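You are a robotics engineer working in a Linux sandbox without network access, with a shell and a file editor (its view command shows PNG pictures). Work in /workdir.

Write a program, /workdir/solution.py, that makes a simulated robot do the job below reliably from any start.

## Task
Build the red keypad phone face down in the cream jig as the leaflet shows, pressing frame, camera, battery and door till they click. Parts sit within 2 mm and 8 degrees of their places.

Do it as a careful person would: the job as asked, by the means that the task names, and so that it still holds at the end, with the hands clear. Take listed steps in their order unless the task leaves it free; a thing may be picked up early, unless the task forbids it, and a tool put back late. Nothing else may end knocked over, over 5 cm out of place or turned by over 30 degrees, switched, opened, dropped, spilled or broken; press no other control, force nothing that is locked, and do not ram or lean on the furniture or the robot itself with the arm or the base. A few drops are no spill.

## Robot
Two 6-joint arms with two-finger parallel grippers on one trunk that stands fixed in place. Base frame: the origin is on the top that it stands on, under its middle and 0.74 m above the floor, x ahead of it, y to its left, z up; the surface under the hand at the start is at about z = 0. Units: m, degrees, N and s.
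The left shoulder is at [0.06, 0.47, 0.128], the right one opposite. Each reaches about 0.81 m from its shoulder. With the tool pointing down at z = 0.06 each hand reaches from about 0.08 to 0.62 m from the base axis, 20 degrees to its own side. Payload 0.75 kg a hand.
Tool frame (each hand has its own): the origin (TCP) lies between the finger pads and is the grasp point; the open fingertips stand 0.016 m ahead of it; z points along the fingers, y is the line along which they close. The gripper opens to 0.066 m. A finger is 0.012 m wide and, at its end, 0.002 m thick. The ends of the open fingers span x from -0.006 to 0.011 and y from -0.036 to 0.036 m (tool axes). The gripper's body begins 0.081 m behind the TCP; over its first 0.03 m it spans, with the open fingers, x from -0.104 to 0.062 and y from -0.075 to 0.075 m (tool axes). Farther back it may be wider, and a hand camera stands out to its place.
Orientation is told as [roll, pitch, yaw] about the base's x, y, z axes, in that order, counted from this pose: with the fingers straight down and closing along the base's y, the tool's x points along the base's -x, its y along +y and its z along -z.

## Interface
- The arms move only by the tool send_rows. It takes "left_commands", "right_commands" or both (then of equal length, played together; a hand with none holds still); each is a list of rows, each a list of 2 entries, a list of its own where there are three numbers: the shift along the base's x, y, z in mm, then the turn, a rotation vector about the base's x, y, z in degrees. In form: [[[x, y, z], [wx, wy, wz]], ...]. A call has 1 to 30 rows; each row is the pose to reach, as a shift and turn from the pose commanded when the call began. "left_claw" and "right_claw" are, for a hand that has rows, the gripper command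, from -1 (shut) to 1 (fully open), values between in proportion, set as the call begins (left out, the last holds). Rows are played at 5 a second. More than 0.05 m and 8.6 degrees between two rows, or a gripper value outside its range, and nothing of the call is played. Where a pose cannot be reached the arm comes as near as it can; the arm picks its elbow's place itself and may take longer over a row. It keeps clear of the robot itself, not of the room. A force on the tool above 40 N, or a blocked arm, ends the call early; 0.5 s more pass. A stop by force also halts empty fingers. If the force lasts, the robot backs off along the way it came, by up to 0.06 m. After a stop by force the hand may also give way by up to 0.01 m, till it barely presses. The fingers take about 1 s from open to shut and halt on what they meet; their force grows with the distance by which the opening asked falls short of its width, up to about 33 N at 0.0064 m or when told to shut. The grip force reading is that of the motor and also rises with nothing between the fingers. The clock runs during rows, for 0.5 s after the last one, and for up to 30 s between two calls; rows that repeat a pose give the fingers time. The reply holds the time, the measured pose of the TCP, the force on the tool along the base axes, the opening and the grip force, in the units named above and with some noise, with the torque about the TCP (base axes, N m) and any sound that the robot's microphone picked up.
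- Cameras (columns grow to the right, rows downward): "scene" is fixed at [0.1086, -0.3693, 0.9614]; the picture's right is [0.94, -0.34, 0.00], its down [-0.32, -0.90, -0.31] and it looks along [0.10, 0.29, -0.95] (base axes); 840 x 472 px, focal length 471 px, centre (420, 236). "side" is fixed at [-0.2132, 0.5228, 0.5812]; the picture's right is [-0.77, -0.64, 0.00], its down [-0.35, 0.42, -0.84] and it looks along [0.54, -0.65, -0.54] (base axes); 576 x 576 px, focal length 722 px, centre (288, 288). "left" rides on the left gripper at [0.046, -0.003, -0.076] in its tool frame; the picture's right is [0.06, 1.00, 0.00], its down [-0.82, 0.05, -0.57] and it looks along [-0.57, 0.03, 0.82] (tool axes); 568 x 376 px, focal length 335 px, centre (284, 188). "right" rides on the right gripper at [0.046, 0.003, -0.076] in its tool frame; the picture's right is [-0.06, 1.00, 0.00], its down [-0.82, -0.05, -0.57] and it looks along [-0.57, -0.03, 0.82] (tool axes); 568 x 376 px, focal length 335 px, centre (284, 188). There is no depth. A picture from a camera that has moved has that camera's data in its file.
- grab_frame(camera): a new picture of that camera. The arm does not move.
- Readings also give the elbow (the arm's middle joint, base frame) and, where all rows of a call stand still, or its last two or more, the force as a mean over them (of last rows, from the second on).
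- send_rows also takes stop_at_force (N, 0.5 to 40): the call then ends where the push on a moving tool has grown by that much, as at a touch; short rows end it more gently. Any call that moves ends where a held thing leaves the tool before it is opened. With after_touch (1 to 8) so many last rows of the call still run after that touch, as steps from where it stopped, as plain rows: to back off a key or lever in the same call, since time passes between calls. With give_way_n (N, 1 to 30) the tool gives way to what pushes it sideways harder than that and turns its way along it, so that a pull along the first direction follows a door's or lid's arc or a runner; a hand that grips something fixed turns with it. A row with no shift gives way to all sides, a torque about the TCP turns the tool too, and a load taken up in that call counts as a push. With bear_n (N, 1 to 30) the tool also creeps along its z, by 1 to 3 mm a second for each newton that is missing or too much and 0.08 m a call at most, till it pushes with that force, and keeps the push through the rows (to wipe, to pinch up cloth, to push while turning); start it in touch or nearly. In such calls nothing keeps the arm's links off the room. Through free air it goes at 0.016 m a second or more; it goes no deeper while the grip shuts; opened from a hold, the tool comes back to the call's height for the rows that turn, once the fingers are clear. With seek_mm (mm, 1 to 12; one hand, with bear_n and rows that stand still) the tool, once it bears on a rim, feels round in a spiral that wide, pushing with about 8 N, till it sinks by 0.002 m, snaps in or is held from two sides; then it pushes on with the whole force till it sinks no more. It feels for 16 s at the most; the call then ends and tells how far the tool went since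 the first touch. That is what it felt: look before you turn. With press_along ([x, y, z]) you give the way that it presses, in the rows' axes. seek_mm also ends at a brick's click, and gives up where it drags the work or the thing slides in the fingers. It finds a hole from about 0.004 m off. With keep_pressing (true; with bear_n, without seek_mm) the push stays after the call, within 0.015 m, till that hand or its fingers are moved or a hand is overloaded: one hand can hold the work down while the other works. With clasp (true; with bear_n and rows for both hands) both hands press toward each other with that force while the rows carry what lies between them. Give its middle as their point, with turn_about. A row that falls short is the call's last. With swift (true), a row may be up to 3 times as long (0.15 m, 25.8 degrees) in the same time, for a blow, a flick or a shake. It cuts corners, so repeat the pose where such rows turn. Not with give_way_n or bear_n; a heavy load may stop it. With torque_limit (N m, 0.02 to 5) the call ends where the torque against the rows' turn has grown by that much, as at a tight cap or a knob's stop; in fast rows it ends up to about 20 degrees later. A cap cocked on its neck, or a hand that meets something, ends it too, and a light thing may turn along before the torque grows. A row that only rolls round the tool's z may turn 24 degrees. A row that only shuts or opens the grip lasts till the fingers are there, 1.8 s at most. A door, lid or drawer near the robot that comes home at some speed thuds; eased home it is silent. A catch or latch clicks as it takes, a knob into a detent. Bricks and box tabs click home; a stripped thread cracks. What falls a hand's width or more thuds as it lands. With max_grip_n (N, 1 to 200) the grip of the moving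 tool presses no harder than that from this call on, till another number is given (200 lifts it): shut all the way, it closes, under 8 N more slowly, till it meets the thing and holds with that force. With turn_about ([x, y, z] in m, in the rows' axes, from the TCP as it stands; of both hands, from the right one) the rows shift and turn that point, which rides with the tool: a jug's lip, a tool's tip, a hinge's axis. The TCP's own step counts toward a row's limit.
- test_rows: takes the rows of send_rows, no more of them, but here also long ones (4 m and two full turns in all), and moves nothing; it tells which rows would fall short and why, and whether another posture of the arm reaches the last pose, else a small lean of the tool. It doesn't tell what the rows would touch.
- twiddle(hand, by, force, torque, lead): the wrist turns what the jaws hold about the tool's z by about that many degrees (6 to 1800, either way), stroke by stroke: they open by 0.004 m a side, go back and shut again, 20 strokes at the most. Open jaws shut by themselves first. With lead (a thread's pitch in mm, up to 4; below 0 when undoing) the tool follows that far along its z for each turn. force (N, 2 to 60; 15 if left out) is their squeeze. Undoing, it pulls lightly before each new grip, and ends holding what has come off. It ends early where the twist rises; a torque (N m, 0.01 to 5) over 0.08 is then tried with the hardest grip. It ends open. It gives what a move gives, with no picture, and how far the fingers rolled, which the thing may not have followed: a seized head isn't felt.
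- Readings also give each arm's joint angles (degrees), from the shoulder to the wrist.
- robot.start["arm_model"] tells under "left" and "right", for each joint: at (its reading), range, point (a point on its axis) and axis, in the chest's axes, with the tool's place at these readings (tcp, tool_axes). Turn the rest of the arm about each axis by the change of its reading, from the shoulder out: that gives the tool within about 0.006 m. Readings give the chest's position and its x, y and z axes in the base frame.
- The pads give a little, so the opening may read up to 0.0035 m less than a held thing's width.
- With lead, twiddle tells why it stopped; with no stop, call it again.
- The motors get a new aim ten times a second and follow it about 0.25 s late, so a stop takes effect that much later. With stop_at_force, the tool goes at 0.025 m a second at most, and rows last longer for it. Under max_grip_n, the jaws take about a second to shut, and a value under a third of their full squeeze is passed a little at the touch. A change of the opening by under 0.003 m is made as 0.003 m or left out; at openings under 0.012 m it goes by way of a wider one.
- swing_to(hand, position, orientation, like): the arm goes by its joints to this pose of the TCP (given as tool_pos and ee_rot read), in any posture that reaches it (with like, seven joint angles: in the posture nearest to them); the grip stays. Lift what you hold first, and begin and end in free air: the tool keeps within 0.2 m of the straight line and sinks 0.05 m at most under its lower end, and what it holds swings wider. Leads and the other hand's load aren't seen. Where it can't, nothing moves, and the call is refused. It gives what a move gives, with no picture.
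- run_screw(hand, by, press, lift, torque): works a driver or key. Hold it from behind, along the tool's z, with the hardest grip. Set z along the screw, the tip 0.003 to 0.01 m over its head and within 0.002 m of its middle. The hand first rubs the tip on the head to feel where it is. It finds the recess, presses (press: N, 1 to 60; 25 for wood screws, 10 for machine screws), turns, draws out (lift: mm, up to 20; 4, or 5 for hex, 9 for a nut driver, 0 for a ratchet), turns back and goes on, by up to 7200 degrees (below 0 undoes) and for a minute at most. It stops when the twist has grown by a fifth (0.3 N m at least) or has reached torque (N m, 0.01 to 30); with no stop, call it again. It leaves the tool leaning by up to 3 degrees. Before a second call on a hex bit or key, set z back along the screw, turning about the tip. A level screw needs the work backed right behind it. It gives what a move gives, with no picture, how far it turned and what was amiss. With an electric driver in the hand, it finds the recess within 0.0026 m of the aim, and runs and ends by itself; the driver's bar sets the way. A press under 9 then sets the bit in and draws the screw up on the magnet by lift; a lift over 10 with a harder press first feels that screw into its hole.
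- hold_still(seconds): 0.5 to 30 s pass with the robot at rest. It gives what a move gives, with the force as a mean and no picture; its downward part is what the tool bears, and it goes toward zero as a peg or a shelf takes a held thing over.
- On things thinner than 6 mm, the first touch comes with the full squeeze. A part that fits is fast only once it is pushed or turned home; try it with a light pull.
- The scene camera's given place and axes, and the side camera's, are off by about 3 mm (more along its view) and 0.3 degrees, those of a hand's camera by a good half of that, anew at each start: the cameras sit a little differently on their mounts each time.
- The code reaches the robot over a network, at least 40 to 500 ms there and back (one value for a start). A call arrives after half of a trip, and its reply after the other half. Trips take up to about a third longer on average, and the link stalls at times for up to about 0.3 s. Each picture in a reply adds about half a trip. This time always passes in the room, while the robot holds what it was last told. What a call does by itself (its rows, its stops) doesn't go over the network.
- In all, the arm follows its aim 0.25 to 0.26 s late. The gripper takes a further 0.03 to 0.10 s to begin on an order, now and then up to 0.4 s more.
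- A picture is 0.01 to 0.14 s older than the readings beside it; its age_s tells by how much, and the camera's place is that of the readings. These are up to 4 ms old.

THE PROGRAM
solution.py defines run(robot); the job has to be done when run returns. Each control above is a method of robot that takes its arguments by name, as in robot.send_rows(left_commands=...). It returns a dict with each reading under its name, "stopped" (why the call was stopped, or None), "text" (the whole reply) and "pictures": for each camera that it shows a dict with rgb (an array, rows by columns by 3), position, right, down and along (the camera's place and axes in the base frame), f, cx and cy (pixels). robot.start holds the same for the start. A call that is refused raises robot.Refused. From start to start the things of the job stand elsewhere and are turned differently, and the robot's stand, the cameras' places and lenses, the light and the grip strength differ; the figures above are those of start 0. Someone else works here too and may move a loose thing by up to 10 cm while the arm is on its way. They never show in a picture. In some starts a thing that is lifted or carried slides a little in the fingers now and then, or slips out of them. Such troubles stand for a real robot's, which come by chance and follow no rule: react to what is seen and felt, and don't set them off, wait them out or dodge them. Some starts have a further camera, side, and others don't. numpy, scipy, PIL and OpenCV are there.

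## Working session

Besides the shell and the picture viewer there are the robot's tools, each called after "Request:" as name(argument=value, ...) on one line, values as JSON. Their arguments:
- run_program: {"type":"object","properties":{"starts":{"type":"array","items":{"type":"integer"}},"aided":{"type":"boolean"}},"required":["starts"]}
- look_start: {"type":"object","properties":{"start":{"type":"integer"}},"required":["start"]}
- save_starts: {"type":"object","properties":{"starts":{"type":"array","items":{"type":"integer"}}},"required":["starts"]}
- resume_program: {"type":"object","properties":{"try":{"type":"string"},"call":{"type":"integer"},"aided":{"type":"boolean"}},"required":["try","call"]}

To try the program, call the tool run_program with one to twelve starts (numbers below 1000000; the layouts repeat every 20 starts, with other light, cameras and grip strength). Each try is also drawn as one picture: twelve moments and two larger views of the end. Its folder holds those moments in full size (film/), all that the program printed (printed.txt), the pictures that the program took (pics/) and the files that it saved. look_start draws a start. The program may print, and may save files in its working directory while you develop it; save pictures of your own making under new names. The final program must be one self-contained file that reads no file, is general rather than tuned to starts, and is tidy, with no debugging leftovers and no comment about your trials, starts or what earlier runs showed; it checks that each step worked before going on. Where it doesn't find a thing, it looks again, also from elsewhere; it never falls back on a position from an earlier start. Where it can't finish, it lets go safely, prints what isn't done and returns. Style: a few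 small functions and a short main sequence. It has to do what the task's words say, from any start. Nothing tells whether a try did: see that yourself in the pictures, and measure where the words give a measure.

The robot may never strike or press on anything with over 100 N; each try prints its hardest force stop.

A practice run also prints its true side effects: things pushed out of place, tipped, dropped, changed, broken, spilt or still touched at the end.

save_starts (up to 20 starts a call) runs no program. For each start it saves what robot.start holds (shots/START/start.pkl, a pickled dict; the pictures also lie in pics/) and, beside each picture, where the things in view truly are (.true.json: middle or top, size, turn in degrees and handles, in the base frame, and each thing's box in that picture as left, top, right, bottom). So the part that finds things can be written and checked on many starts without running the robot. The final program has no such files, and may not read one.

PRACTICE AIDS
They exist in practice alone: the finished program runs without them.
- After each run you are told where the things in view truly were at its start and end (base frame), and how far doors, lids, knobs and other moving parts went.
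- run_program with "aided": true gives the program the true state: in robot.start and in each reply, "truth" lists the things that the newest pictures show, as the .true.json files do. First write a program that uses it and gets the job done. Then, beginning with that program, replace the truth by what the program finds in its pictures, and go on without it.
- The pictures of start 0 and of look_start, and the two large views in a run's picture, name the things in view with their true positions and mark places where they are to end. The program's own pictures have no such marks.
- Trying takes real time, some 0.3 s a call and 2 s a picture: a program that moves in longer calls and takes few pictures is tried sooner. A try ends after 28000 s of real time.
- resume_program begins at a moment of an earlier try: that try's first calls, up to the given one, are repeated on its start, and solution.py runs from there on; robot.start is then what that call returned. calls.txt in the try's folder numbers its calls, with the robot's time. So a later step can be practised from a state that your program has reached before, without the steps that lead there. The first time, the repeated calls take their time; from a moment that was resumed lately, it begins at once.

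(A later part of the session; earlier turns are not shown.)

Request:
run_program(starts=[4,6,7,8], aided=true)

```text
start 4: the program ran to its end; ended at 656 s after 433 calls; force stops 2, the hardest at 40 N; side effects: kp right is still touched; kp ear is still touched; picture: runs/030_start4/film.png
truly, at the start (base frame, m): front housing middle [0.119, 0.138, 0.02], turned -97.0 degrees; rubber keymat middle [0.201, 0.165, 0.018], turned -97.0 degrees; display module middle [0.192, 0.09, 0.018], turned -97.0 degrees; earpiece middle [0.147, -0.182, 0.018], turned -99.0 degrees; microphone middle [0.139, -0.232, 0.018], turned -99.0 degrees; keypad circuit board middle [0.276, 0.119, 0.017], turned -97.0 degrees; loudspeaker middle [0.22, -0.195, 0.018], turned -99.0 degrees; vibration motor middle [0.211, -0.249, 0.018], turned -99.0 degrees; sim card middle [0.203, -0.298, 0.016], turned -99.0 degrees; middle frame middle [0.368, -0.074, 0.005], turned 152.0 degrees; camera module middle [0.131, -0.281, 0.019], turned -99.0 degrees; keypad battery middle [0.289, -0.257, 0.019], turned -99.0 degrees; battery door middle [0.174, -0.037, 0.004], turned -96.0 degrees; housing parts rest middle [0.198, 0.128, 0.008], turned -97.0 degrees; small parts rest middle [0.22, -0.245, 0.008], turned -99.0 degrees; keypad phone leaflet middle [0.602, -0.07, 0.133], turned -94.0 degrees
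truly, at the end (base frame, m): front housing middle [0.26, -0.09, 0.016], turned -90.0 degrees; rubber keymat middle [0.26, -0.068, 0.015], turned -90.0 degrees; display module middle [0.26, -0.112, 0.015], turned -90.0 degrees; earpiece middle [0.259, -0.128, 0.038], turned -89.0 degrees; keypad circuit board middle [0.276, 0.119, 0.017], turned -97.0 degrees; loudspeaker middle [0.227, -0.189, 0.018], turned -102.0 degrees; vibration motor middle [0.217, -0.242, 0.018], turned -102.0 degrees; sim card middle [0.207, -0.291, 0.016], turned -102.0 degrees; middle frame middle [0.368, -0.074, 0.005], turned 152.0 degrees; camera module middle [0.135, -0.272, 0.019], turned -101.0 degrees; keypad battery middle [0.294, -0.253, 0.018], turned -102.0 degrees; battery door middle [0.174, -0.037, 0.004], turned -96.0 degrees; small parts rest middle [0.225, -0.239, 0.008], turned -102.0 degrees; spring plate middle [0.24, 0.36, 0.018], turned -90.0 degrees; copper contact plate middle [0.318, 0.36, 0.021], turned -90.0 degrees; circuit parts rest middle [0.318, 0.325, 0.008], turned -90.0 degrees

start 6: the program ran to its end; ended at 1477 s after 840 calls; force stops 0; side effects: none; picture: runs/030_start6/film.png
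truly, at the start (base frame, m): front housing middle [0.121, 0.141, 0.02], turned -76.0 degrees; rubber keymat middle [0.188, 0.196, 0.018], turned -76.0 degrees; display module middle [0.206, 0.122, 0.018], turned -76.0 degrees; earpiece middle [0.164, -0.22, 0.018], turned -94.0 degrees; microphone middle [0.161, -0.27, 0.018], turned -94.0 degrees; keypad circuit board middle [0.274, 0.179, 0.017], turned -76.0 degrees; loudspeaker middle [0.238, -0.225, 0.018], turned -94.0 degrees; vibration motor middle [0.234, -0.28, 0.018], turned -94.0 degrees; sim card middle [0.231, -0.33, 0.016], turned -94.0 degrees; middle frame middle [0.302, -0.076, 0.005], turned -108.0 degrees; camera module middle [0.158, -0.32, 0.019], turned -94.0 degrees; keypad battery middle [0.313, -0.28, 0.019], turned -94.0 degrees; battery door middle [0.394, -0.005, 0.004], turned -87.0 degrees; housing parts rest middle [0.199, 0.16, 0.008], turned -76.0 degrees; small parts rest middle [0.243, -0.275, 0.008], turned -94.0 degrees; keypad phone leaflet middle [0.567, -0.095, 0.133], turned -93.0 degrees
truly, at the end (base frame, m): front housing middle [0.21, -0.04, 0.016], turned -90.0 degrees; rubber keymat middle [0.21, -0.018, 0.015], turned -90.0 degrees; display module middle [0.211, -0.061, 0.015], turned -90.0 degrees; earpiece middle [0.21, -0.089, 0.015], turned -90.0 degrees; microphone middle [0.21, 0.009, 0.015], turned -90.0 degrees; keypad circuit board middle [0.211, -0.04, 0.018], turned -90.0 degrees; loudspeaker middle [0.201, 0.002, 0.024], turned -89.0 degrees; vibration motor middle [0.222, 0.001, 0.023], turned -108.0 degrees; sim card middle [0.21, -0.04, 0.022], turned -90.0 degrees; middle frame middle [0.21, -0.04, 0.02], turned -90.0 degrees; camera module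 middle [0.21, -0.082, 0.024], turned -90.0 degrees; keypad battery middle [0.21, -0.04, 0.025], turned -90.0 degrees; battery door middle [0.21, -0.04, 0.025], turned -90.0 degrees; copper contact plate middle [0.268, 0.41, 0.021], turned -90.0 degrees; spring plate middle [0.19, 0.41, 0.018], turned -90.0 degrees; circuit parts rest middle [0.268, 0.375, 0.008], turned -90.0 degrees

start 7: the program ran to its end; ended at 644 s after 384 calls; force stops 0; side effects: none; picture: runs/030_start7/film.png
truly, at the start (base frame, m): front housing middle [0.168, 0.167, 0.02], turned -78.0 degrees; rubber keymat middle [0.236, 0.219, 0.018], turned -78.0 degrees; display module middle [0.252, 0.145, 0.018], turned -78.0 degrees; keypad circuit board middle [0.322, 0.199, 0.017], turned -78.0 degrees; loudspeaker middle [0.224, -0.166, 0.018], turned -58.0 degrees; sim card middle [0.279, -0.256, 0.016], turned -58.0 degrees; middle frame middle [0.343, 0.004, 0.005], turned -106.0 degrees; keypad battery middle [0.317, -0.168, 0.019], turned -58.0 degrees; battery door middle [0.429, 0.021, 0.004], turned -89.0 degrees; housing parts rest middle [0.246, 0.183, 0.008], turned -78.0 degrees; small parts rest middle [0.257, -0.205, 0.008], turned -58.0 degrees; keypad phone leaflet middle [0.587, 0.017, 0.133], turned -86.0 degrees; button cap middle [0.34, 0.365, 0.015], turned -90.0 degrees; port cover middle [0.395, 0.365, 0.02], turned -90.0 degrees; torch module middle [0.29, 0.365, 0.014], turned -90.0 degrees; circuit parts rest middle [0.318, 0.425, 0.008], turned -90.0 degrees
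truly, at the end (base frame, m): front housing middle [0.252, -0.004, 0.018], turned -102.0 degrees; rubber keymat middle [0.257, 0.018, 0.016], turned -102.0 degrees; display module middle [0.247, -0.025, 0.017], turned -102.0 degrees; keypad circuit board middle [0.322, 0.199, 0.017], turned -78.0 degrees; loudspeaker middle [0.224, -0.166, 0.018], turned -58.0 degrees; vibration motor middle [0.252, -0.213, 0.018], turned -58.0 degrees; sim card middle [0.279, -0.256, 0.016], turned -58.0 degrees; middle frame middle [0.343, 0.004, 0.005], turned -106.0 degrees; camera module middle [0.213, -0.29, 0.019], turned -58.0 degrees; keypad battery middle [0.316, -0.168, 0.019], turned -58.0 degrees; battery door middle [0.429, 0.021, 0.004], turned -89.0 degrees; housing parts rest middle [0.246, 0.183, 0.008], turned -78.0 degrees; torch module middle [0.29, 0.365, 0.014], turned -90.0 degrees; charge indicator middle [0.235, 0.365, 0.014], turned -90.0 degrees; button cap middle [0.34, 0.365, 0.015], turned -90.0 degrees; port cover middle [0.395, 0.365, 0.02], turned -90.0 degrees

start 8: the program ran to its end; ended at 809 s after 520 calls; force stops 0; side effects: none; picture: runs/030_start8/film.png
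truly, at the start (base frame, m): front housing middle [0.233, 0.127, 0.02], turned -91.0 degrees; rubber keymat middle [0.312, 0.163, 0.018], turned -91.0 degrees; display module middle [0.31, 0.087, 0.018], turned -91.0 degrees; earpiece middle [0.162, -0.256, 0.018], turned -100.0 degrees; keypad circuit board middle [0.391, 0.124, 0.017], turned -91.0 degrees; loudspeaker middle [0.235, -0.268, 0.018], turned -100.0 degrees; vibration motor middle [0.226, -0.322, 0.018], turned -100.0 degrees; sim card middle [0.217, -0.372, 0.016], turned -100.0 degrees; middle frame middle [0.348, -0.065, 0.005], turned 99.0 degrees; camera module middle [0.145, -0.354, 0.019], turned -100.0 degrees; keypad battery middle [0.303, -0.33, 0.019], turned -100.0 degrees; battery door middle [0.091, -0.108, 0.004], turned -65.0 degrees; housing parts rest middle [0.313, 0.126, 0.008], turned -91.0 degrees; keypad phone leaflet middle [0.559, 0.013, 0.133], turned -91.0 degrees; small parts rest middle [0.234, -0.319, 0.008], turned -100.0 degrees; torch module middle [0.29, 0.265, 0.014], turned -90.0 degrees
truly, at the end (base frame, m): front housing middle [0.26, -0.09, 0.016], turned -90.0 degrees; rubber keymat middle [0.26, -0.069, 0.015], turned -90.0 degrees; display module middle [0.26, -0.113, 0.015], turned -90.0 degrees; earpiece middle [0.26, -0.14, 0.015], turned -90.0 degrees; keypad circuit board middle [0.26, -0.091, 0.018], turned -90.0 degrees; loudspeaker middle [0.235, -0.268, 0.018], turned -100.0 degrees; vibration motor middle [0.226, -0.322, 0.018], turned -100.0 degrees; sim card middle [0.217, -0.372, 0.016], turned -100.0 degrees; middle frame middle [0.26, -0.09, 0.02], turned -90.0 degrees; camera module middle [0.145, -0.354, 0.019], turned -100.0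 degrees; keypad battery middle [0.303, -0.33, 0.019], turned -100.0 degrees; battery door middle [0.091, -0.108, 0.004], turned -65.0 degrees; small parts rest middle [0.234, -0.319, 0.008], turned -100.0 degrees; spring plate middle [0.24, 0.36, 0.018], turned -90.0 degrees; copper contact plate middle [0.318, 0.36, 0.021], turned -90.0 degrees; circuit parts rest middle [0.318, 0.325, 0.008], turned -90.0 degrees
```

```bash
cd /workdir; ls; ls runs | tail -20; wc -l src/*.py; cat src/e_task.py
```

```text
dev
pics
runs
shots
solution.py
src
src_old1
start0
016_start0
017_start0
018_start0
019_start0
020_start0
021_start0
022_start0
023_start0
024_start0
025_start0
026_start0
027_start0
028_start1
028_start2
028_start4
029_start0
030_start4
030_start6
030_start7
030_start8
  111 src/a_geo.py
  145 src/b_vision.py
   87 src/c_parts.py
  261 src/d_arm.py
  391 src/e_task.py
  995 total


# ---------------------------------------------------------------- finding things

REST, TABLE, JIG_TOP = 16, 0, 12
MIDDLE = flat(290, -40, 0, -90)
SPOTS = [flat(x, y) for x in (140, 270, 400) for y in range(-380, 300, 150)]
JIG_VIEWS = [(180, 0, 0, 0), (150, 60, 0, 0), (150, -60, 0, 0), (220, 0, -22, 0), (170, 0, 0, 25),
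             (170, 0, 0, -25), (150, 0, 22, 0), (140, 125, 5, 0), (140, -125, 5, 0), (135, 0, 0, 0)]


def level(T, z=None):
    return flat(T[0, 3], T[1, 3], T[2, 3] if z is None else z, heading(T))


def calibrate(arm, jig):
    """Learns the arm's and its camera's errors, and the jig's pose, from views of the jig and the fingers."""
    angles, jigs, tips = [], [], []
    spread = np.r_[[4] * 6, [2] * 3, [.25] * 3, .5, .5, 8, 8, .3, .02, .02, 2]
    arm.jig = jig.pose

    def predict(x):
        return [inv(arm.camera_at(q, x[:14])) @ jig.pose @ nudge(x[14:]) for q in angles] + \
               [inv(arm.mount @ nudge(x[6:12]))] * len(tips)

    for stance in JIG_VIEWS:
        goal = arm.vantage(arm.jig[:3, 3], *stance)
        if arm.joints(goal) is None or intrusion(goal):
            continue
        arm.travel(goal, OPEN)
        view = arm.look()
        tries = []
        for tilt in itertools.product((0, -4, 4), repeat=2):
            _, guess = search(view, jig.edges, arm.jig @ nudge((0, 0, 0, *tilt, 0)), 50, 24)
            tries.append(Sighting(view, jig.edges, guess, (9, 9, 9, 5, 5, 5), (9, 7, 5, 4, 3, 2, 1.5, 1.5)))
            if tries[-1].score > .85:
                break
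        best = max(tries, key=lambda s: s.score)
        if best.score > .7 and best.shown > .4:
            angles.append(arm.q)
            jigs.append(best)
        tip = Sighting(view.bare, finger_edges(arm.opening), arm.hand, (3, 3, 3, .4, .4, .4), (12, 8, 5, 3, 2, 1.5))
        tips += [tip] if tip.score > .7 else []
        if jigs:
            x = adjust(jigs + tips, predict, spread)
            arm.error, arm.jig = x[:14], jig.pose @ nudge(x[14:])
    if len(jigs) < 4:
        raise Trouble("the %s hand does not see the jig well enough" % arm.side)


class Bench:
    """The two arms, the jig and the parts."""

    def __init__(self, robot):
        self.robot, self.arms, self.busy = robot, [Arm(robot, "left"), Arm(robot, "right")], None
        self.jig, self.parts = kit()
        self.jig.built, self.held = np.eye(4), None

    def use(self, arm):
        """Lets one arm work at a time."""
        if self.busy not in (None, arm):
            self.busy.park()
        self.busy = arm
        return arm

    def overview(self):
        self.use(None)
        return View(self.robot.grab_frame(camera="scene")["pictures"]["scene"])

    def survey(self):
        """Gives the jig and the parts a first place from the scene camera."""
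        for arm in self.arms:
            arm.park()
        view = self.overview()
        small = [part for part in self.parts if part.post is not None]
        score, rest = search(view, np.vstack([moved(p.edges, p.post) for p in small]), raised(MIDDLE, REST), 340)
        for part in small if score > .2 else []:
            part.pose = rest @ part.post
            view = view.without(part.corners(part.pose))
        for thing in [self.jig] + sorted(self.parts, key=lambda p: -p.size[0]):
            if thing.post is None:
                score, T = spot(view, thing, MIDDLE, 340)
                if score > .3:
                    thing.pose, view = T, view.without(thing.corners(T))
        if self.jig.pose is None:
            raise Trouble("the jig is not to be seen")
        self.jig.pose = level(self.jig.pose, JIG_TOP)

    def nearest(self, T):
        return sorted(self.arms, key=lambda arm: norm(arm.points[0, :2] - T[:2, 3]))

    def view_of(self, T, distance, stances, arms=None):
        """A hand's view of a place, from the first stance that is in reach and clear of the room."""
        options = []
        for arm, (rank, stance) in itertools.product(arms or self.nearest(T)[:1], enumerate(stances)):
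            goal = arm.vantage(T[:3, 3], distance, *stance)
            goal = raised(goal, max(0, CRUISE - goal[2, 3]))
            if arm.joints(goal) is not None:
                options.append((intrusion(goal) + rank, arm, goal))
        if not options:
            return None
        _, arm, goal = min(options, key=lambda option: option[0])
        self.use(arm).travel(goal, OPEN)
        return arm.look()

    def leads(self, part):
        """Poses at which a part may lie: where it was last seen, then the best of ever more views."""
        if part.pose is not None:
            yield part.pose
        known = [p.pose for p in self.parts[::-1] if p.pose is not None and p.built is None and p.size[0] < 30]
        around = part.pose if part.pose is not None else known[0] if known else self.jig.pose
        for place in [around, None] + sorted(SPOTS, key=lambda T: norm(gap(T, around)[:2])):
            if place is None:
                view, place, radius = self.overview(), MIDDLE, 340
            else:
                view, radius = self.view_of(place, 240, [(0, 25), (0, 10), (0, -5), (40, 10), (-40, 10)]), 170
            if view:
                score, T = spot(view, part, flat(*place[:2, 3], 0, heading(around)), radius)
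                if score > .35:
                    yield T

    def on_phone(self, T):
        return np.all(abs((inv(self.jig.pose) @ T)[:2, 3]) < (66, 32))

    def grasp(self, part, T):
        """The best arm for a part at T and its hand's pose on the part, or twice None.

        A hand that leans outward keeps the elbow bent, where the arm is steadier."""
        seat, options = self.jig.pose @ part.base.built @ part.seat, [(np.inf, None, None)]
        tips = part.tips
        if self.on_phone(T):
            tips = max(tips, min(seat[2, 3] + part.rim - T[2, 3], part.size[2] - 1.8))
        for arm, turn, lean in itertools.product(self.arms, (0, 180), range(-15, 16, 3)):
            hold = flat(0, 0, tips + TOE * abs(lean) * RAD, turn) @ nudge((0, 0, 0, 0, lean, 0))
            qs = [arm.joints(raised(end @ hold, 25)) for end in (T, seat)]
            if all(q is not None and q[2] > 30 for q in qs):
                strain = 200 / qs[0][2] + 500 / qs[1][2] + sum(abs(q[5]) / 40 + max(0, q[2] - 130) / 10 for q in qs)
                options.append((strain + .25 * abs(lean) + intrusion(T @ hold), arm, hold))
        return min(options, key=lambda option: option[0])[1:]

    def examine(self, part, lead):
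        """Looks at a lead from the side and from above.  Tells whether the two views agree on the part."""
        arm, hold = self.grasp(part, lead)
        if not arm:
            return False
        least = .5 if self.on_phone(lead) else .65
        yaw = wrap(heading(lead @ hold) - arm.bearing(lead[:3, 3]))
        first = self.view_of(lead, 135, [(yaw + k * np.sign(yaw), 0) for k in (-70, 70, -45, 45)] + [(0, -15)], [arm])
        one = first and recognise(first, part, lead, least)
        if not one:
            return False
        part.pose = level(one.pose)
        other, hold = self.grasp(part, part.pose)
        if other is not arm:
            return False
        above = raised(part.pose @ hold, max(18, CRUISE - 4 - part.pose[2, 3] - hold[2, 3]))
        arm.travel(above, min(OPEN, part.size[1] + (7 if self.on_phone(lead) else 16)))
        second = arm.look()
        two = recognise(second, part, one.pose, least)
        if not two:
            return False
        T, score = triangulate(part, [first, second], [one, two])
        askew = norm(T[2, :2]) > 4 * RAD and norm(T[2, :2] * part.size[:2]) > 1.2
        part.pose = level(two.pose) if score < least else T if askew else level(T)
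        return score >= least

    def locate(self, part):
        """Finds a part, and ends with the open hand over it."""
        for lead in self.leads(part):
            for _ in range(3):
                part.pose = lead
                if self.examine(part, lead):
                    return
                if part.pose is lead:
                    break
                lead = part.pose
        raise Trouble("the %s is not to be found" % part.name)

    def pick(self, part):
        """Grips a part and lifts it.  Beside one that lies low, the fingertips first feel for the ground."""
        self.locate(part)
        arm, hold = self.grasp(part, part.pose)
        if arm is not self.busy:
            raise Setback("it lies out of this hand's reach")
        goal = part.pose @ hold
        if part.tips < 0 and part.pose[2, 3] < REST - 2.5 and not self.on_phone(part.pose):
            arm.settle(raised(goal, 2.5), part.size[0], .8, 1)
            arm.bear(arm.joints(raised(goal, -part.tips)), (0, 0, -2))
        else:
            arm.settle(goal, part.size[0], .8, .45)
        arm.fingers(0, max_grip_n=part.grip)
        self.held = inv(arm.hand) @ part.pose
        if self.holds(part):
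            arm.lift(12)
        if not self.holds(part):
            raise Setback("the fingers missed it")
        self.held = pose(self.held[:3, 3] * (1, 0, 1), squared(self.held))

    def holds(self, part):
        return self.held is not None and -3 < self.busy.opening - part.size[1] < .5

    def seat(self, view, part):
        """A part's seat, from what a view shows of the jig and of the part that it goes on."""
        arm, base = self.busy, part.base
        built = [p for p in self.parts if p.built is not None]
        jig = Sighting(view.without(*(p.corners(arm.jig @ p.built) for p in built)), self.jig.edges, arm.jig,
                       (.7, .7, .4, .2, .2, .25), (6, 4, 3, 2, 1.5, 1.5)).pose
        if base is not self.jig:
            seen = Sighting(view.without(*(p.corners(jig @ p.built) for p in built if p.base is base)), base.edges,
                            jig @ base.built, (.3, .3, .15, .02, .02, .3))
            if seen.shown > .1:
                base.built = level(inv(jig) @ seen.pose, base.built[2, 3])
        return jig @ base.built @ part.seat

    def over(self, part, seat):
        """The hand's pose that holds a part, as level as the arm can, just clear of its seat's rim."""
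        for tilt in sorted(range(-20, 21), key=abs):
            T = seat @ nudge((0, 0, 0, 0, tilt, 0)) @ inv(self.held)
            T = raised(T, part.rim + max(part.size[0] / 2 * abs(tilt) * RAD, seat[2, 3] - lowest(T)))
            q = self.busy.joints(raised(T, 10))
            if q is not None and q[2] > 30:
                return T
        raise Trouble("the %s cannot be held over its seat" % part.name)

    def aim(self, part):
        """From one picture: the hand's pose for letting go of a part, as that now sits in the fingers."""
        arm = self.busy
        view = arm.look()
        seen = in_hand(view, part, arm.hand @ self.held)
        self.held = inv(arm.hand) @ seen.pose
        return self.over(part, self.seat(view.without(part.corners(seen.pose)), part))

    def place(self, part):
        """Brings a part over its seat, by as many looks as it takes, and lets it in."""
        arm, length = self.busy, part.size[0] * bool(part.period)
        arm.travel(raised(self.over(part, arm.jig @ part.base.built @ part.seat), 10))
        goal = self.aim(part)
        arm.settle(raised(goal, 3), length, 1, 1.5)
        for _ in range(8):
            arm.settle(goal, length, .3, 1, sag=4, tries=12)
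            goal = self.aim(part)
            if arm.clicks or arm.near(goal, length, .4, 1.3, sag=4):
                part.pose, self.held = level(arm.hand @ self.held), None
                arm.fingers(part.size[1] + 5)
                return arm.lift()
        raise Setback("the hand does not come to rest over the seat")

    def inspect(self, part):
        """Looks at a part's seat with the hand upright.  Gives the seat, and how far the part lies off it."""
        arm = self.busy
        seat = arm.jig @ part.base.built @ part.seat
        stances = [flat(*carry(seat, (0, 0, 27)), heading(arm.hand)) @ nudge((0, 0, 0, 0, lean, 0))
                   for lean in sorted(range(-15, 16, 3), key=abs)]
        goal = next((T for T in stances if (q := arm.joints(T)) is not None and q[2] > 35), arm.hand)
        if norm(gap(goal, arm.hand)[:3]) > 8 or norm(gap(goal, arm.hand)[3:]) > 2:
            arm.travel(goal)
        arm.fingers(OPEN)
        view = arm.look()
        seat = self.seat(view.without(part.corners(seat)), part)
        guesses = seat, search(view, part.edges, seat, 8, min(16, part.period))[1]
        seen = max((Sighting(view, part.edges, T, (2, 2, .5, 1.5, 1.5, 4), (6, 4, 3, 2, 1.5)) for T in guesses),
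                   key=lambda sighting: sighting.score)
        if seen.score < .4:
            return seat, np.inf
        miss = abs(local_gap(seen.pose, seat))
        part.pose, part.offset = level(seen.pose), level(inv(seat) @ seen.pose, 0)
        return seat, max(miss[0], miss[1] + part.size[0] / 2 * RAD * miss[5] * bool(part.period), miss[2] - 1.2)

    def press(self, part, seat):
        """Presses on a part with the shut fingertips, till it clicks if it should.  Tells how high it stands."""
        arm, clicks = self.busy, self.busy.clicks
        arm.fingers(0)
        goal = pose(carry(seat, (0, 0, part.top)), arm.hand[:3, :3])
        goal = raised(goal, min(TOE, part.size[0] / 4) * abs(goal[2, 0]))
        arm.travel(raised(goal, 9))
        arm.settle(raised(goal, 3.5), 0, .8, 1.2)
        q = arm.joints(goal)
        for force in range(4, 32, 4) if part.click else [3]:
            arm.bear(q, (0, 0, -force))
            if arm.clicks > clicks:
                break
        height = gap(arm.hand, goal)[2]
        arm.bear(q, (0, 0, 0))
        arm.lift()
        return height

    def home(self, part):
        """Presses a part that lies in its seat's lead-in.  Tells whether it clicked, or else is right in."""
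        seat, miss = self.inspect(part)
        if miss > 1.3 and not self.busy.clicks:
            return False
        height = self.press(part, seat)
        miss = self.inspect(part)[1]
        return self.busy.clicks > 0 if part.click else miss < 1.3 and height < (1.4 if miss < .7 else .8)

    def recover(self, part):
        """Gets the hand clear after a setback, and notes where a part that left it should be."""
        arm = self.busy
        if self.held is not None and not self.holds(part):
            part.pose, self.held = level(arm.hand @ self.held, min(REST, arm.hand[2, 3])), None
            arm.fingers(min(OPEN, max(arm.opening, part.size[1]) + 6))
        arm.lift(max(3, CRUISE + 10 - arm.hand[2, 3]))
        arm.anchor()

    def fit(self, part):
        """Picks a part, places it, presses it home and checks it; after a setback, goes on from how things stand."""
        placed = False
        for arm in self.arms:
            arm.clicks = 0
        for _ in range(8):
            try:
                if not placed:
                    if not self.holds(part):
                        self.pick(part)
                    self.place(part)
                    placed = True
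                if self.home(part):
                    part.built = part.base.built @ part.seat @ part.offset
                    return
                placed = False
            except Setback as setback:
                print("Setback with the %s: %s" % (part.name, setback))
                self.recover(part)
        raise Trouble("the %s does not go in" % part.name)


def squared(held):
    """The turn of a thing in the hand once the flat fingers have set its sides true."""
    side = np.array([0, np.sign(held[1, 1]), 0])
    along = held[:3, 0] * (1, 0, 1) / norm(held[::2, 0][:2])
    return np.c_[along, side, np.cross(along, side)]


def spot(view, thing, near, radius):
    """The best match of a thing in a wide view, on a rest or on the table."""
    return max((search(view, thing.edges, level(near, z), radius, thing.period) for z in (REST, TABLE)),
               key=lambda match: match[0])


def recognise(view, part, near, least):
    """The best sighting of a part close to a pose, level or leaning, or None."""
    def attempt(T, reach, turn, tilt):
        guess = search(view, part.edges, T, reach, min(turn, part.period))[1]
        seen = Sighting(view, part.edges, guess, (3, 3, 2, tilt, tilt, 4), (6, 4, 3, 2, 1.5, 1.5))
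        return seen.score * (seen.shown > .3), seen

    def better(*attempts):
        return max(attempts, key=lambda pair: pair[0])

    best = attempt(near, 15, 30, 1)
    for z in (near[2, 3], REST, TABLE, 8, 24):
        if best[0] < .85:
            score, seen = attempt(level(near, z), 45, 360, 1)
            best = better(best, (score - .05, seen))
    if best[0] < .8:
        for tilt in itertools.product((-9, 0, 9), repeat=2):
            score, seen = attempt(level(best[1].pose) @ nudge((0, 0, 0, *tilt, 0)), 8, 16, 5)
            best = better(best, (score - .05, seen))
    return best[1] if best[1].score >= least and best[1].shown > .3 else None


def triangulate(part, views, sightings):
    """A part's pose from its sightings in several views, and the worst view's score for it."""
    T = sightings[-1].pose
    for _ in range(2):
        T = T @ nudge(adjust(sightings, lambda x: [inv(view.pose) @ T @ nudge(x) for view in views],
                             (20, 20, 20, 5, 5, 10)))
        sightings = [Sighting(view, part.edges, T, (.5, .5, .5, 1, 1, 1)) for view in views]
    return T, min(seen.score * (norm(local_gap(seen.pose, T)[:3]) < 1.2) for seen in sightings)


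def in_hand(view, part, guess):
    """A part's sighting between the fingers, where it may have slid along them or swung."""
    swing = min(1.5, part.size[0] / 25)
    seen = Sighting(view, part.edges, guess, (1.5, .15, .3, .4, swing, .4), (6, 4, 3, 2, 1.5, 1.5))
    if seen.score < .8:
        slid = max((Sighting(view, part.edges, guess @ nudge((x, 0, 0, 0, tilt, 0)), (2, .2, 1.2, .5, 3, .6))
                    for x in range(-8, 9, 2) for tilt in range(-12, 13, 4)), key=lambda sighting: sighting.score)
        if slid.score > seen.score + .15:
            return slid
    return seen


def run(robot):
    bench = Bench(robot)
    bench.survey()
    for arm in bench.arms[::-1]:
        calibrate(bench.use(arm), bench.jig)
    for part in bench.parts:
        bench.fit(part)
    bench.use(None)
```

```bash
cd /workdir; cat src/d_arm.py src/a_geo.py
```

```text
# ---------------------------------------------------------------- an arm
# The hand's origin lies between the ends of the fingers.  With the fingers straight down its z is up,
# they close along its y, and its camera rides on the -x side.

HAND = pose((3.4, 0, 16), np.diag([-1., 1, -1]))
JOINTS = [0, 1, 3, 4, 5, 6]
OPEN, CRUISE, TOE = 66, 42, 4.85
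SPRINGS = np.array([43, 265, 227, 10.4, 37, 10.4]) * RAD    # N m a degree
BLADE = np.array([(-TOE, -.1, 0), (TOE, -.1, 0), (30, 6.9, 69), (-TOE, 2, 0), (-14.5, 22.9, 48)])
KNUCKLE = np.array([(-16, 9, 46), (-16, 60, 46), (33, 6, 66), (33, 60, 66)])
BULK = np.array([(x, y, z) for x, w, z in ((0, 38, 0), (-62, 75, 97), (107, 75, 97)) for y in (-w, w)])


def finger(points, opening, side):
    return (points + (0, opening / 2, 0)) * (1, side, 1)


def finger_edges(opening):
    rows = []
    for side in (1, -1):
        toe, heel, root, corner, ridge = finger(BLADE, opening, side)
        for a, b, count in ((toe, heel, 10), (heel, .7 * root + .3 * heel, 20), (.6 * ridge + .4 * corner, corner, 14)):
            rows.append(line(*(a, b)[::side], LIGHTER, count=count)[1:-1])
    return np.vstack(rows)


def lowest(T):
    """The height of the fingertips' lower corner, for a hand at T."""
    return T[2, 3] - TOE * abs(T[2, 0])


def intrusion(T):
    """How far a hand at T reaches toward the pole in the robot's middle and the leaflet at the back."""
    points = carry(T, np.vstack([BULK, (BULK[2:] + BULK[[3, 5, 2, 4]]) / 2]))
    return max(0, np.max(70 - norm(points[:, :2]))) * 3 + max(0, np.max(points[:, 0] - 440 - .45 * points[:, 2]))


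class Arm:
    """Joint angles are as the motors read them.  error holds what the six joints, the camera's mount
    (shift and turn) and the lean of the arm's foot are off by."""

    def __init__(self, robot, side):
        self.robot, self.side, self.sign = robot, side, 1 if side == "left" else -1
        model, chest = robot.start["arm_model"][side], np.array(robot.start["chest position"])
        self.q = self.home = np.array(model["at"])[JOINTS]
        self.limits = np.array(model["range"])[JOINTS].T
        self.points = 1000 * (np.array(model["point"])[JOINTS] + chest)
        self.axes = np.array(model["axis"])[JOINTS]
        self.axes /= norm(self.axes)[:, None]
        turn = Rotation.from_matrix(np.transpose(model["tool_axes"])).as_matrix()
        self.end = pose(1000 * (model["tcp"] + chest), turn) @ HAND
        self.mount = inv(self.end) @ camera_pose(robot.start["pictures"][side])
        self.error, self.pitches, self.clicks = np.zeros(14), [], 0
        # How far the command lies from a joint that turns down (row 0) or up (row 1), for its load.
        self.play = np.array([[-.34, -1.62, -1.1, -.1, -.15, -.25], [.34, -.36, -.12, .1, .15, .25]])
        self.read(robot.start)
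        self.command = self.q + self.play.mean(0) * self.load(self.q)

    def chain(self, q):
        """The hand's pose at these joint angles, and its shift and turn for a degree of each."""
        T, points, axes = np.eye(4), [], []
        for point, axis, angle in zip(self.points, self.axes, q - self.home):
            points.append(carry(T, point))
            axes.append(T[:3, :3] @ axis)
            turn = cv2.Rodrigues(axis * angle * RAD)[0]
            T = T @ pose(point - turn @ point, turn)
        T = T @ self.end
        return T, np.c_[np.cross(axes, T[:3, 3] - points) * RAD, axes].T

    def invert(self, T, q):
        for _ in range(30):
            now, J = self.chain(q)
            miss = gap(T, now)
            if abs(miss).max() < .002:
                break
            step = np.linalg.solve(J.T @ J + .003 * np.eye(6), J.T @ miss)
            q = np.clip(q + step * min(1, 20 / abs(step).max()), *self.limits)
        return q

    def foot(self, error):
        return nudge((*self.points[0], *error[12:], 0)) @ pose(-self.points[0])

    def hand_at(self, q, error=None):
        error = self.error if error is None else error
        return self.foot(error) @ self.chain(q + error[:6])[0]

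    def camera_at(self, q, error):
        return self.hand_at(q, error) @ self.mount @ nudge(error[6:12])

    @property
    def hand(self):
        return self.hand_at(self.q)

    def bearing(self, place):
        return np.arctan2(*(place[:2] - self.points[0, :2])[::-1]) / RAD

    def joints(self, T):
        """The joint angles for a pose of the hand, or None where it is out of easy reach."""
        bearing, T = self.bearing(T[:3, 3]), inv(self.foot(self.error)) @ T
        q = self.invert(T, np.array([-self.sign * bearing, 10, 90, 0, 80, self.sign * wrap(heading(T) - bearing)]))
        fits = norm(gap(T, self.chain(q)[0])) < .1 and 25 < q[2] < 160 and 15 < q[4] < 121 and abs(q[5]) < 165
        return q - self.error[:6] if fits else None

    def load(self, q):
        upper = self.points[2] - self.points[1]
        elbow = 306 * np.sin(np.arctan2(norm(upper[:2]), upper[2]) + (q[1] - self.home[1]) * RAD)
        reach = norm(self.hand_at(q)[:2, 3] - self.points[0, :2])
        return np.array([1, max(reach, 200) / 400, np.clip((reach - elbow) / 300, .6, 1.1), 1, 1, 1])

    def read(self, reply):
        self.reply, key = reply, self.side + "_"
        turn = Rotation.from_euler("xyz", reply[key + "ee_rot"], degrees=True).as_matrix() @ HAND[:3, :3]
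        T = pose(1000 * np.array(reply[key + "tool_pos"]), turn) @ HAND
        q = np.array(reply[key + "joint angles"])[JOINTS]
        now, J = self.chain(q)
        self.q = q + np.linalg.solve(J.T @ J + np.eye(6), J.T @ gap(T, now))
        self.opening = 1000 * reply[key + "gripper_width"]
        self.clicks += any("heard" in line and ("snap" in line or "click" in line) for line in reply["text"].split("\n"))

    def send(self, path, opening=None, **options):
        """Plays hand poses, as the motors would read them."""
        if opening is not None:
            options[self.side + "_claw"] = float(np.clip(2 * opening / OPEN - 1, -1, 1))
        for first in range(0, len(path), 30):
            part, start = path[first:first + 30], self.chain(self.command)[0] @ inv(HAND)
            rows = [gap(T @ inv(HAND), start).reshape(2, 3).tolist() for T in part]
            self.read(self.robot.send_rows(**{self.side + "_commands": rows}, **options))
            if self.reply["stopped"]:
                self.command = self.q
                raise Setback(self.reply["stopped"])
            self.command = self.invert(part[-1], self.q)

    def leg(self, start, end, pace):
        """Poses between two sets of joint angles, eased at both ends and never sagging below the line."""
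        low, high = self.chain(start)[0][2, 3], self.chain(end)[0][2, 3]
        for count in itertools.count(1):
            shares = np.cumsum(np.minimum(np.minimum(np.arange(count) + 1, count - np.arange(count)), 2.5))
            path = [self.chain(start)[0]]
            for share in shares / shares[-1]:
                T = self.chain(start + share * (end - start))[0]
                path.append(raised(T, max(0, low + share * (high - low) - T[2, 3])))
            steps = np.array([gap(a, b) for a, b in zip(path, path[1:])])
            if norm(steps[:, :3]).max() < pace and norm(steps[:, 3:]).max() < 8:
                return path[1:]

    def drive(self, *waypoints, pace=40, rest=0, opening=None):
        """Goes through sets of joint angles, leading each joint by what friction and weight hold it back."""
        path, q, command, self.pitches = [], self.q, self.command, []
        for goal in waypoints:
            lead = np.where(goal > q, self.play[1], self.play[0]) * self.load(goal)
            aim = np.where(abs(goal - q) > .012, goal + lead, command)
            path += self.leg(command, aim, pace)
            q, command = goal, aim
        self.send(path + path[-1:] * rest, opening)

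    def travel(self, goal, opening=None):
        """Up, over and down to a pose of the hand."""
        ends = [self.hand, goal]
        if norm(gap(*ends)[:2]) > 15 or norm(gap(*ends)[3:]) > 10:
            ends = [raised(T, CRUISE - T[2, 3]) for T in ends if T[2, 3] < CRUISE - 3] + [goal]
        else:
            ends = [goal]
        if self.joints(goal) is None:
            raise Trouble("a place is out of the %s arm's reach" % self.side)
        self.drive(*(q for q in map(self.joints, ends) if q is not None), rest=1, opening=opening)

    def near(self, goal, length, within, height, sag=0):
        """Whether the ends of a thing of that length in the hand are so near to where they should be."""
        x, y, z, *turn = gap(self.hand, goal)
        x, y = abs(carry(flat(yaw=-heading(goal)), (x, y, 0))[:2])
        beside = max(x, y + length / 2 * RAD * abs(turn[2]))
        return beside < within and -height - sag < z < height and np.abs(turn).max() < 1.2

    def settle(self, goal, length, within, height, sag=0, tries=24):
        """Works the hand near to a pose.

        The motors' aim scatters whenever it changes, most when the hand is told to turn.  So the hand is
        turned first, and then shifted by short pushes, between which friction holds the joints."""
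        for _ in range(tries):
            if self.near(goal, length, within, height, sag):
                return True
            miss = abs(gap(self.hand, goal))
            skew = length / 2 * RAD * miss[5]
            if not self.pitches or skew > .8 * within or miss[3:].max() > 1 or miss[:3].max() > 5:
                self.turn(goal)
            else:
                self.push(goal[:3, 3], within - skew, height)
        return False

    def turn(self, goal):
        aim = self.invert(inv(self.foot(self.error)) @ goal, self.q + self.error[:6]) - self.error[:6]
        play = self.play * self.load(aim)
        hold = aim + play.mean(0)
        lead = np.where(abs(aim - self.q) > .25, aim + np.where(aim > self.q, play[1], play[0]), hold)
        lead[5] = aim[5] + np.sign(aim - self.q)[5] * .7
        self.send(self.leg(self.command, lead, 8) + [self.chain(hold)[0]] * 4)
        self.pitches = [hold[1] + hold[2] + self.q[4]]

    def push(self, place, within, height):
        """One push toward a place, with the hand's commanded turn, and so its pitch, kept as it is."""
        q, play, pitch = self.q, (self.play * self.load(self.q))[:, :3], np.mean(self.pitches[-4:])
        J, miss = self.chain(q)[1][:3], place - self.hand[:3, 3]
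        slack = pitch - q[4] - np.sum((q[:3] + play.mean(0))[1:])
        waist, wrist = np.linalg.solve(J[:2, [0, 4]], miss[:2])
        if abs(miss[2]) < .8 * height and abs(slack - wrist) < .35:
            step, share = np.array([waist, 0, 0]), np.array([0, .6, .4])
            hold = q[:3] + step + play.mean(0) + share * (slack - wrist)
            pulse = hold - share * .2 * np.sign(wrist) * (abs(wrist) * 3.8 > .6 * within)
        else:
            step = np.linalg.solve(J[:, :3] - np.outer(J[:, 4], (0, 1, 1)), miss - slack * J[:, 4])
            hold = q[:3] + step + play.mean(0)
            pulse = hold - (0, 0, .25 * np.sign(step[1]))
        needed, way = abs(step) > (.09 * within, .03, .1), np.int32(step > 0)
        pulse = np.where(needed, q[:3] + step + play[way, range(3)], pulse)
        turn, kept = self.chain(self.command)[0][:3, :3], self.pitches
        self.send([pose(self.chain(np.r_[a, q[3], pitch - a[1] - a[2], q[5]])[0][:3, 3], turn)
                   for a in (pulse, pulse, hold, hold)])
        short = step - (self.q - q)[:3]
        self.play[way, range(3)] += needed * np.clip(.35 * short + .04 * np.sign(short) * (short * step > .75 * step ** 2), -.08, .08)
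        self.pitches = kept + [hold[1] + hold[2] + self.q[4] + .12 * np.tanh(2.5 * np.sum((pulse - hold)[1:]))]

    def bear(self, q, force, rows=6):
        """Winds up the joints' springs so that the fingertips, at these joint angles, exert that force."""
        wound = self.chain(q + self.error[:6])[1][:3].T @ force / RAD / 1000 / SPRINGS
        play = self.play * self.load(q)
        aim = q + wound + play.mean(0) + np.tanh(wound / .05) * (play[1] - play[0]) / 2
        start = self.command
        self.send([self.chain(start + share * (aim - start))[0] for share in np.arange(1, rows + 1) / rows])

    def lift(self, by=22, opening=None):
        self.drive(self.invert(raised(self.chain(self.q)[0], by), self.q), pace=10, rest=1, opening=opening)

    def fingers(self, opening, **options):
        self.send([self.chain(self.command)[0]], opening, **options)

    def look(self):
        view = View(self.robot.grab_frame(camera=self.side)["pictures"][self.side])
        view.pose = self.camera_at(self.q, self.error)
        hidden = [carry(self.hand, finger(body, self.opening, side)) for body in (BLADE, KNUCKLE) for side in (1, -1)]
        view.bare = view.without()
        return view.without(*hidden)

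    def vantage(self, place, distance, yaw=0, pitch=0, roll=0):
        """The hand's pose from which its camera looks at a place; yaw counts from the arm's bearing."""
        turn = Rotation.from_euler("xyz", (roll, pitch, self.bearing(place) + yaw), degrees=True).as_matrix()
        return pose(place, turn) @ pose(-carry(self.mount, (0, 0, distance)))

    def anchor(self):
        """Sets the robot's command to the one kept here."""
        T = self.chain(self.command)[0]
        with contextlib.suppress(self.robot.Refused):
            self.read(self.robot.swing_to(
                hand=self.side, position=((T @ inv(HAND))[:3, 3] / 1000).tolist(),
                orientation=Rotation.from_matrix(T[:3, :3]).as_euler("xyz", degrees=True).tolist()))

    def park(self):
        """Draws back beside its own shoulder."""
        self.travel(flat(250, 390 * self.sign, 190, -20 * self.sign), OPEN)
        self.anchor()
"""Builds the keypad phone in its jig.  Lengths are in mm, poses are 4 x 4 matrices."""
import contextlib
import copy
import functools
import itertools

import cv2
import numpy as np
from scipy.spatial.transform import Rotation

RAD = np.pi / 180


class Trouble(Exception):
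    """A step that could not be done."""


class Setback(Exception):
    """Something went amiss that another attempt may mend."""


# ---------------------------------------------------------------- poses

def pose(place=(0, 0, 0), turn=np.eye(3)):
    T = np.eye(4)
    T[:3, :3], T[:3, 3] = turn, place
    return T


def flat(x=0, y=0, z=0, yaw=0):
    c, s = np.cos(yaw * RAD), np.sin(yaw * RAD)
    return pose((x, y, z), [[c, -s, 0], [s, c, 0], [0, 0, 1]])


def nudge(v):
    """Pose from a shift and a rotation vector in degrees."""
    return pose(v[:3], cv2.Rodrigues(np.array(v[3:6], float) * RAD)[0])


def gap(A, B):
    """Shift and rotation vector in degrees that lead from pose B to pose A."""
    turn = Rotation.from_matrix(A[:3, :3] @ B[:3, :3].T).as_rotvec(degrees=True)
    return np.r_[A[:3, 3] - B[:3, 3], turn]


def inv(T):
    return pose(-T[:3, 3] @ T[:3, :3], T[:3, :3].T)


def carry(T, points):
    return np.asarray(points, float) @ T[:3, :3].T + T[:3, 3]


def heading(T):
    return np.arctan2(T[1, 0], T[0, 0]) / RAD


def raised(T, by):
    return flat(z=by) @ T


def wrap(angle, period=360):
    return (angle + period / 2) % period - period / 2


def norm(v):
    return np.linalg.norm(v, axis=-1)


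# ---------------------------------------------------------------- edges of things
# An edge sample is a row: point, height of the point when its side faces the camera,
# direction along the edge (counter-clockwise), and the colour change from inside to outside.

LIGHTER, DARKER = (1, 1, 1), (-1, -1, -1)
FROM_RED, TO_RED, FROM_GOLD, FROM_BLUE = (-1, 1, .3), (1, -.5, -.5), (-.6, -1, .6), (1, .3, -.6)


def samples(points, directions, change, foot=None):
    change = np.tile(np.array(change) / norm(change), (len(points), 1))
    low = points[:, 2] if foot is None else np.full(len(points), foot)
    return np.c_[points, low, directions / norm(directions)[:, None], change]


def line(a, b, change, foot=None, count=None):
    a, b = np.array(a, float), np.array(b, float)
    count = count or max(2, round(norm(b - a) / 1.6))
    steps = (np.arange(count)[:, None] + .5) / count
    return samples(a + (b - a) * steps, np.tile(b - a, (count, 1)), change, foot)


def disc(x, y, z, radius, change, foot=None, count=16):
    a = (np.arange(count) + .5) * 2 * np.pi / count
    c, s = np.cos(a), np.sin(a)
    return samples(np.c_[x + radius * c, y + radius * s, z + 0 * a], np.c_[-s, c, 0 * a], change, foot)


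def panel(x, y, z, length, width, change, corner=.6, foot=None):
    a, b, c = length / 2, width / 2, corner
    sides = [((c - a, -b), (a - c, -b)), ((a, c - b), (a, b - c)), ((a - c, b), (c - a, b)), ((-a, b - c), (-a, c - b))]
    rows = [line((x + p[0], y + p[1], z), (x + q[0], y + q[1], z), change, foot) for p, q in sides]
    if corner > 3:
        ring = disc(x, y, z, corner, change, foot)
        ring[:, :2] += np.sign(ring[:, :2] - (x, y)) * (a - c, b - c)
        rows.append(ring)
    return np.vstack(rows)



def moved(edges, T):
    points = carry(T, edges[:, :3])
    return np.c_[points, edges[:, 3] + points[:, 2] - edges[:, 2], edges[:, 4:7] @ T[:3, :3].T, edges[:, 7:]]
```

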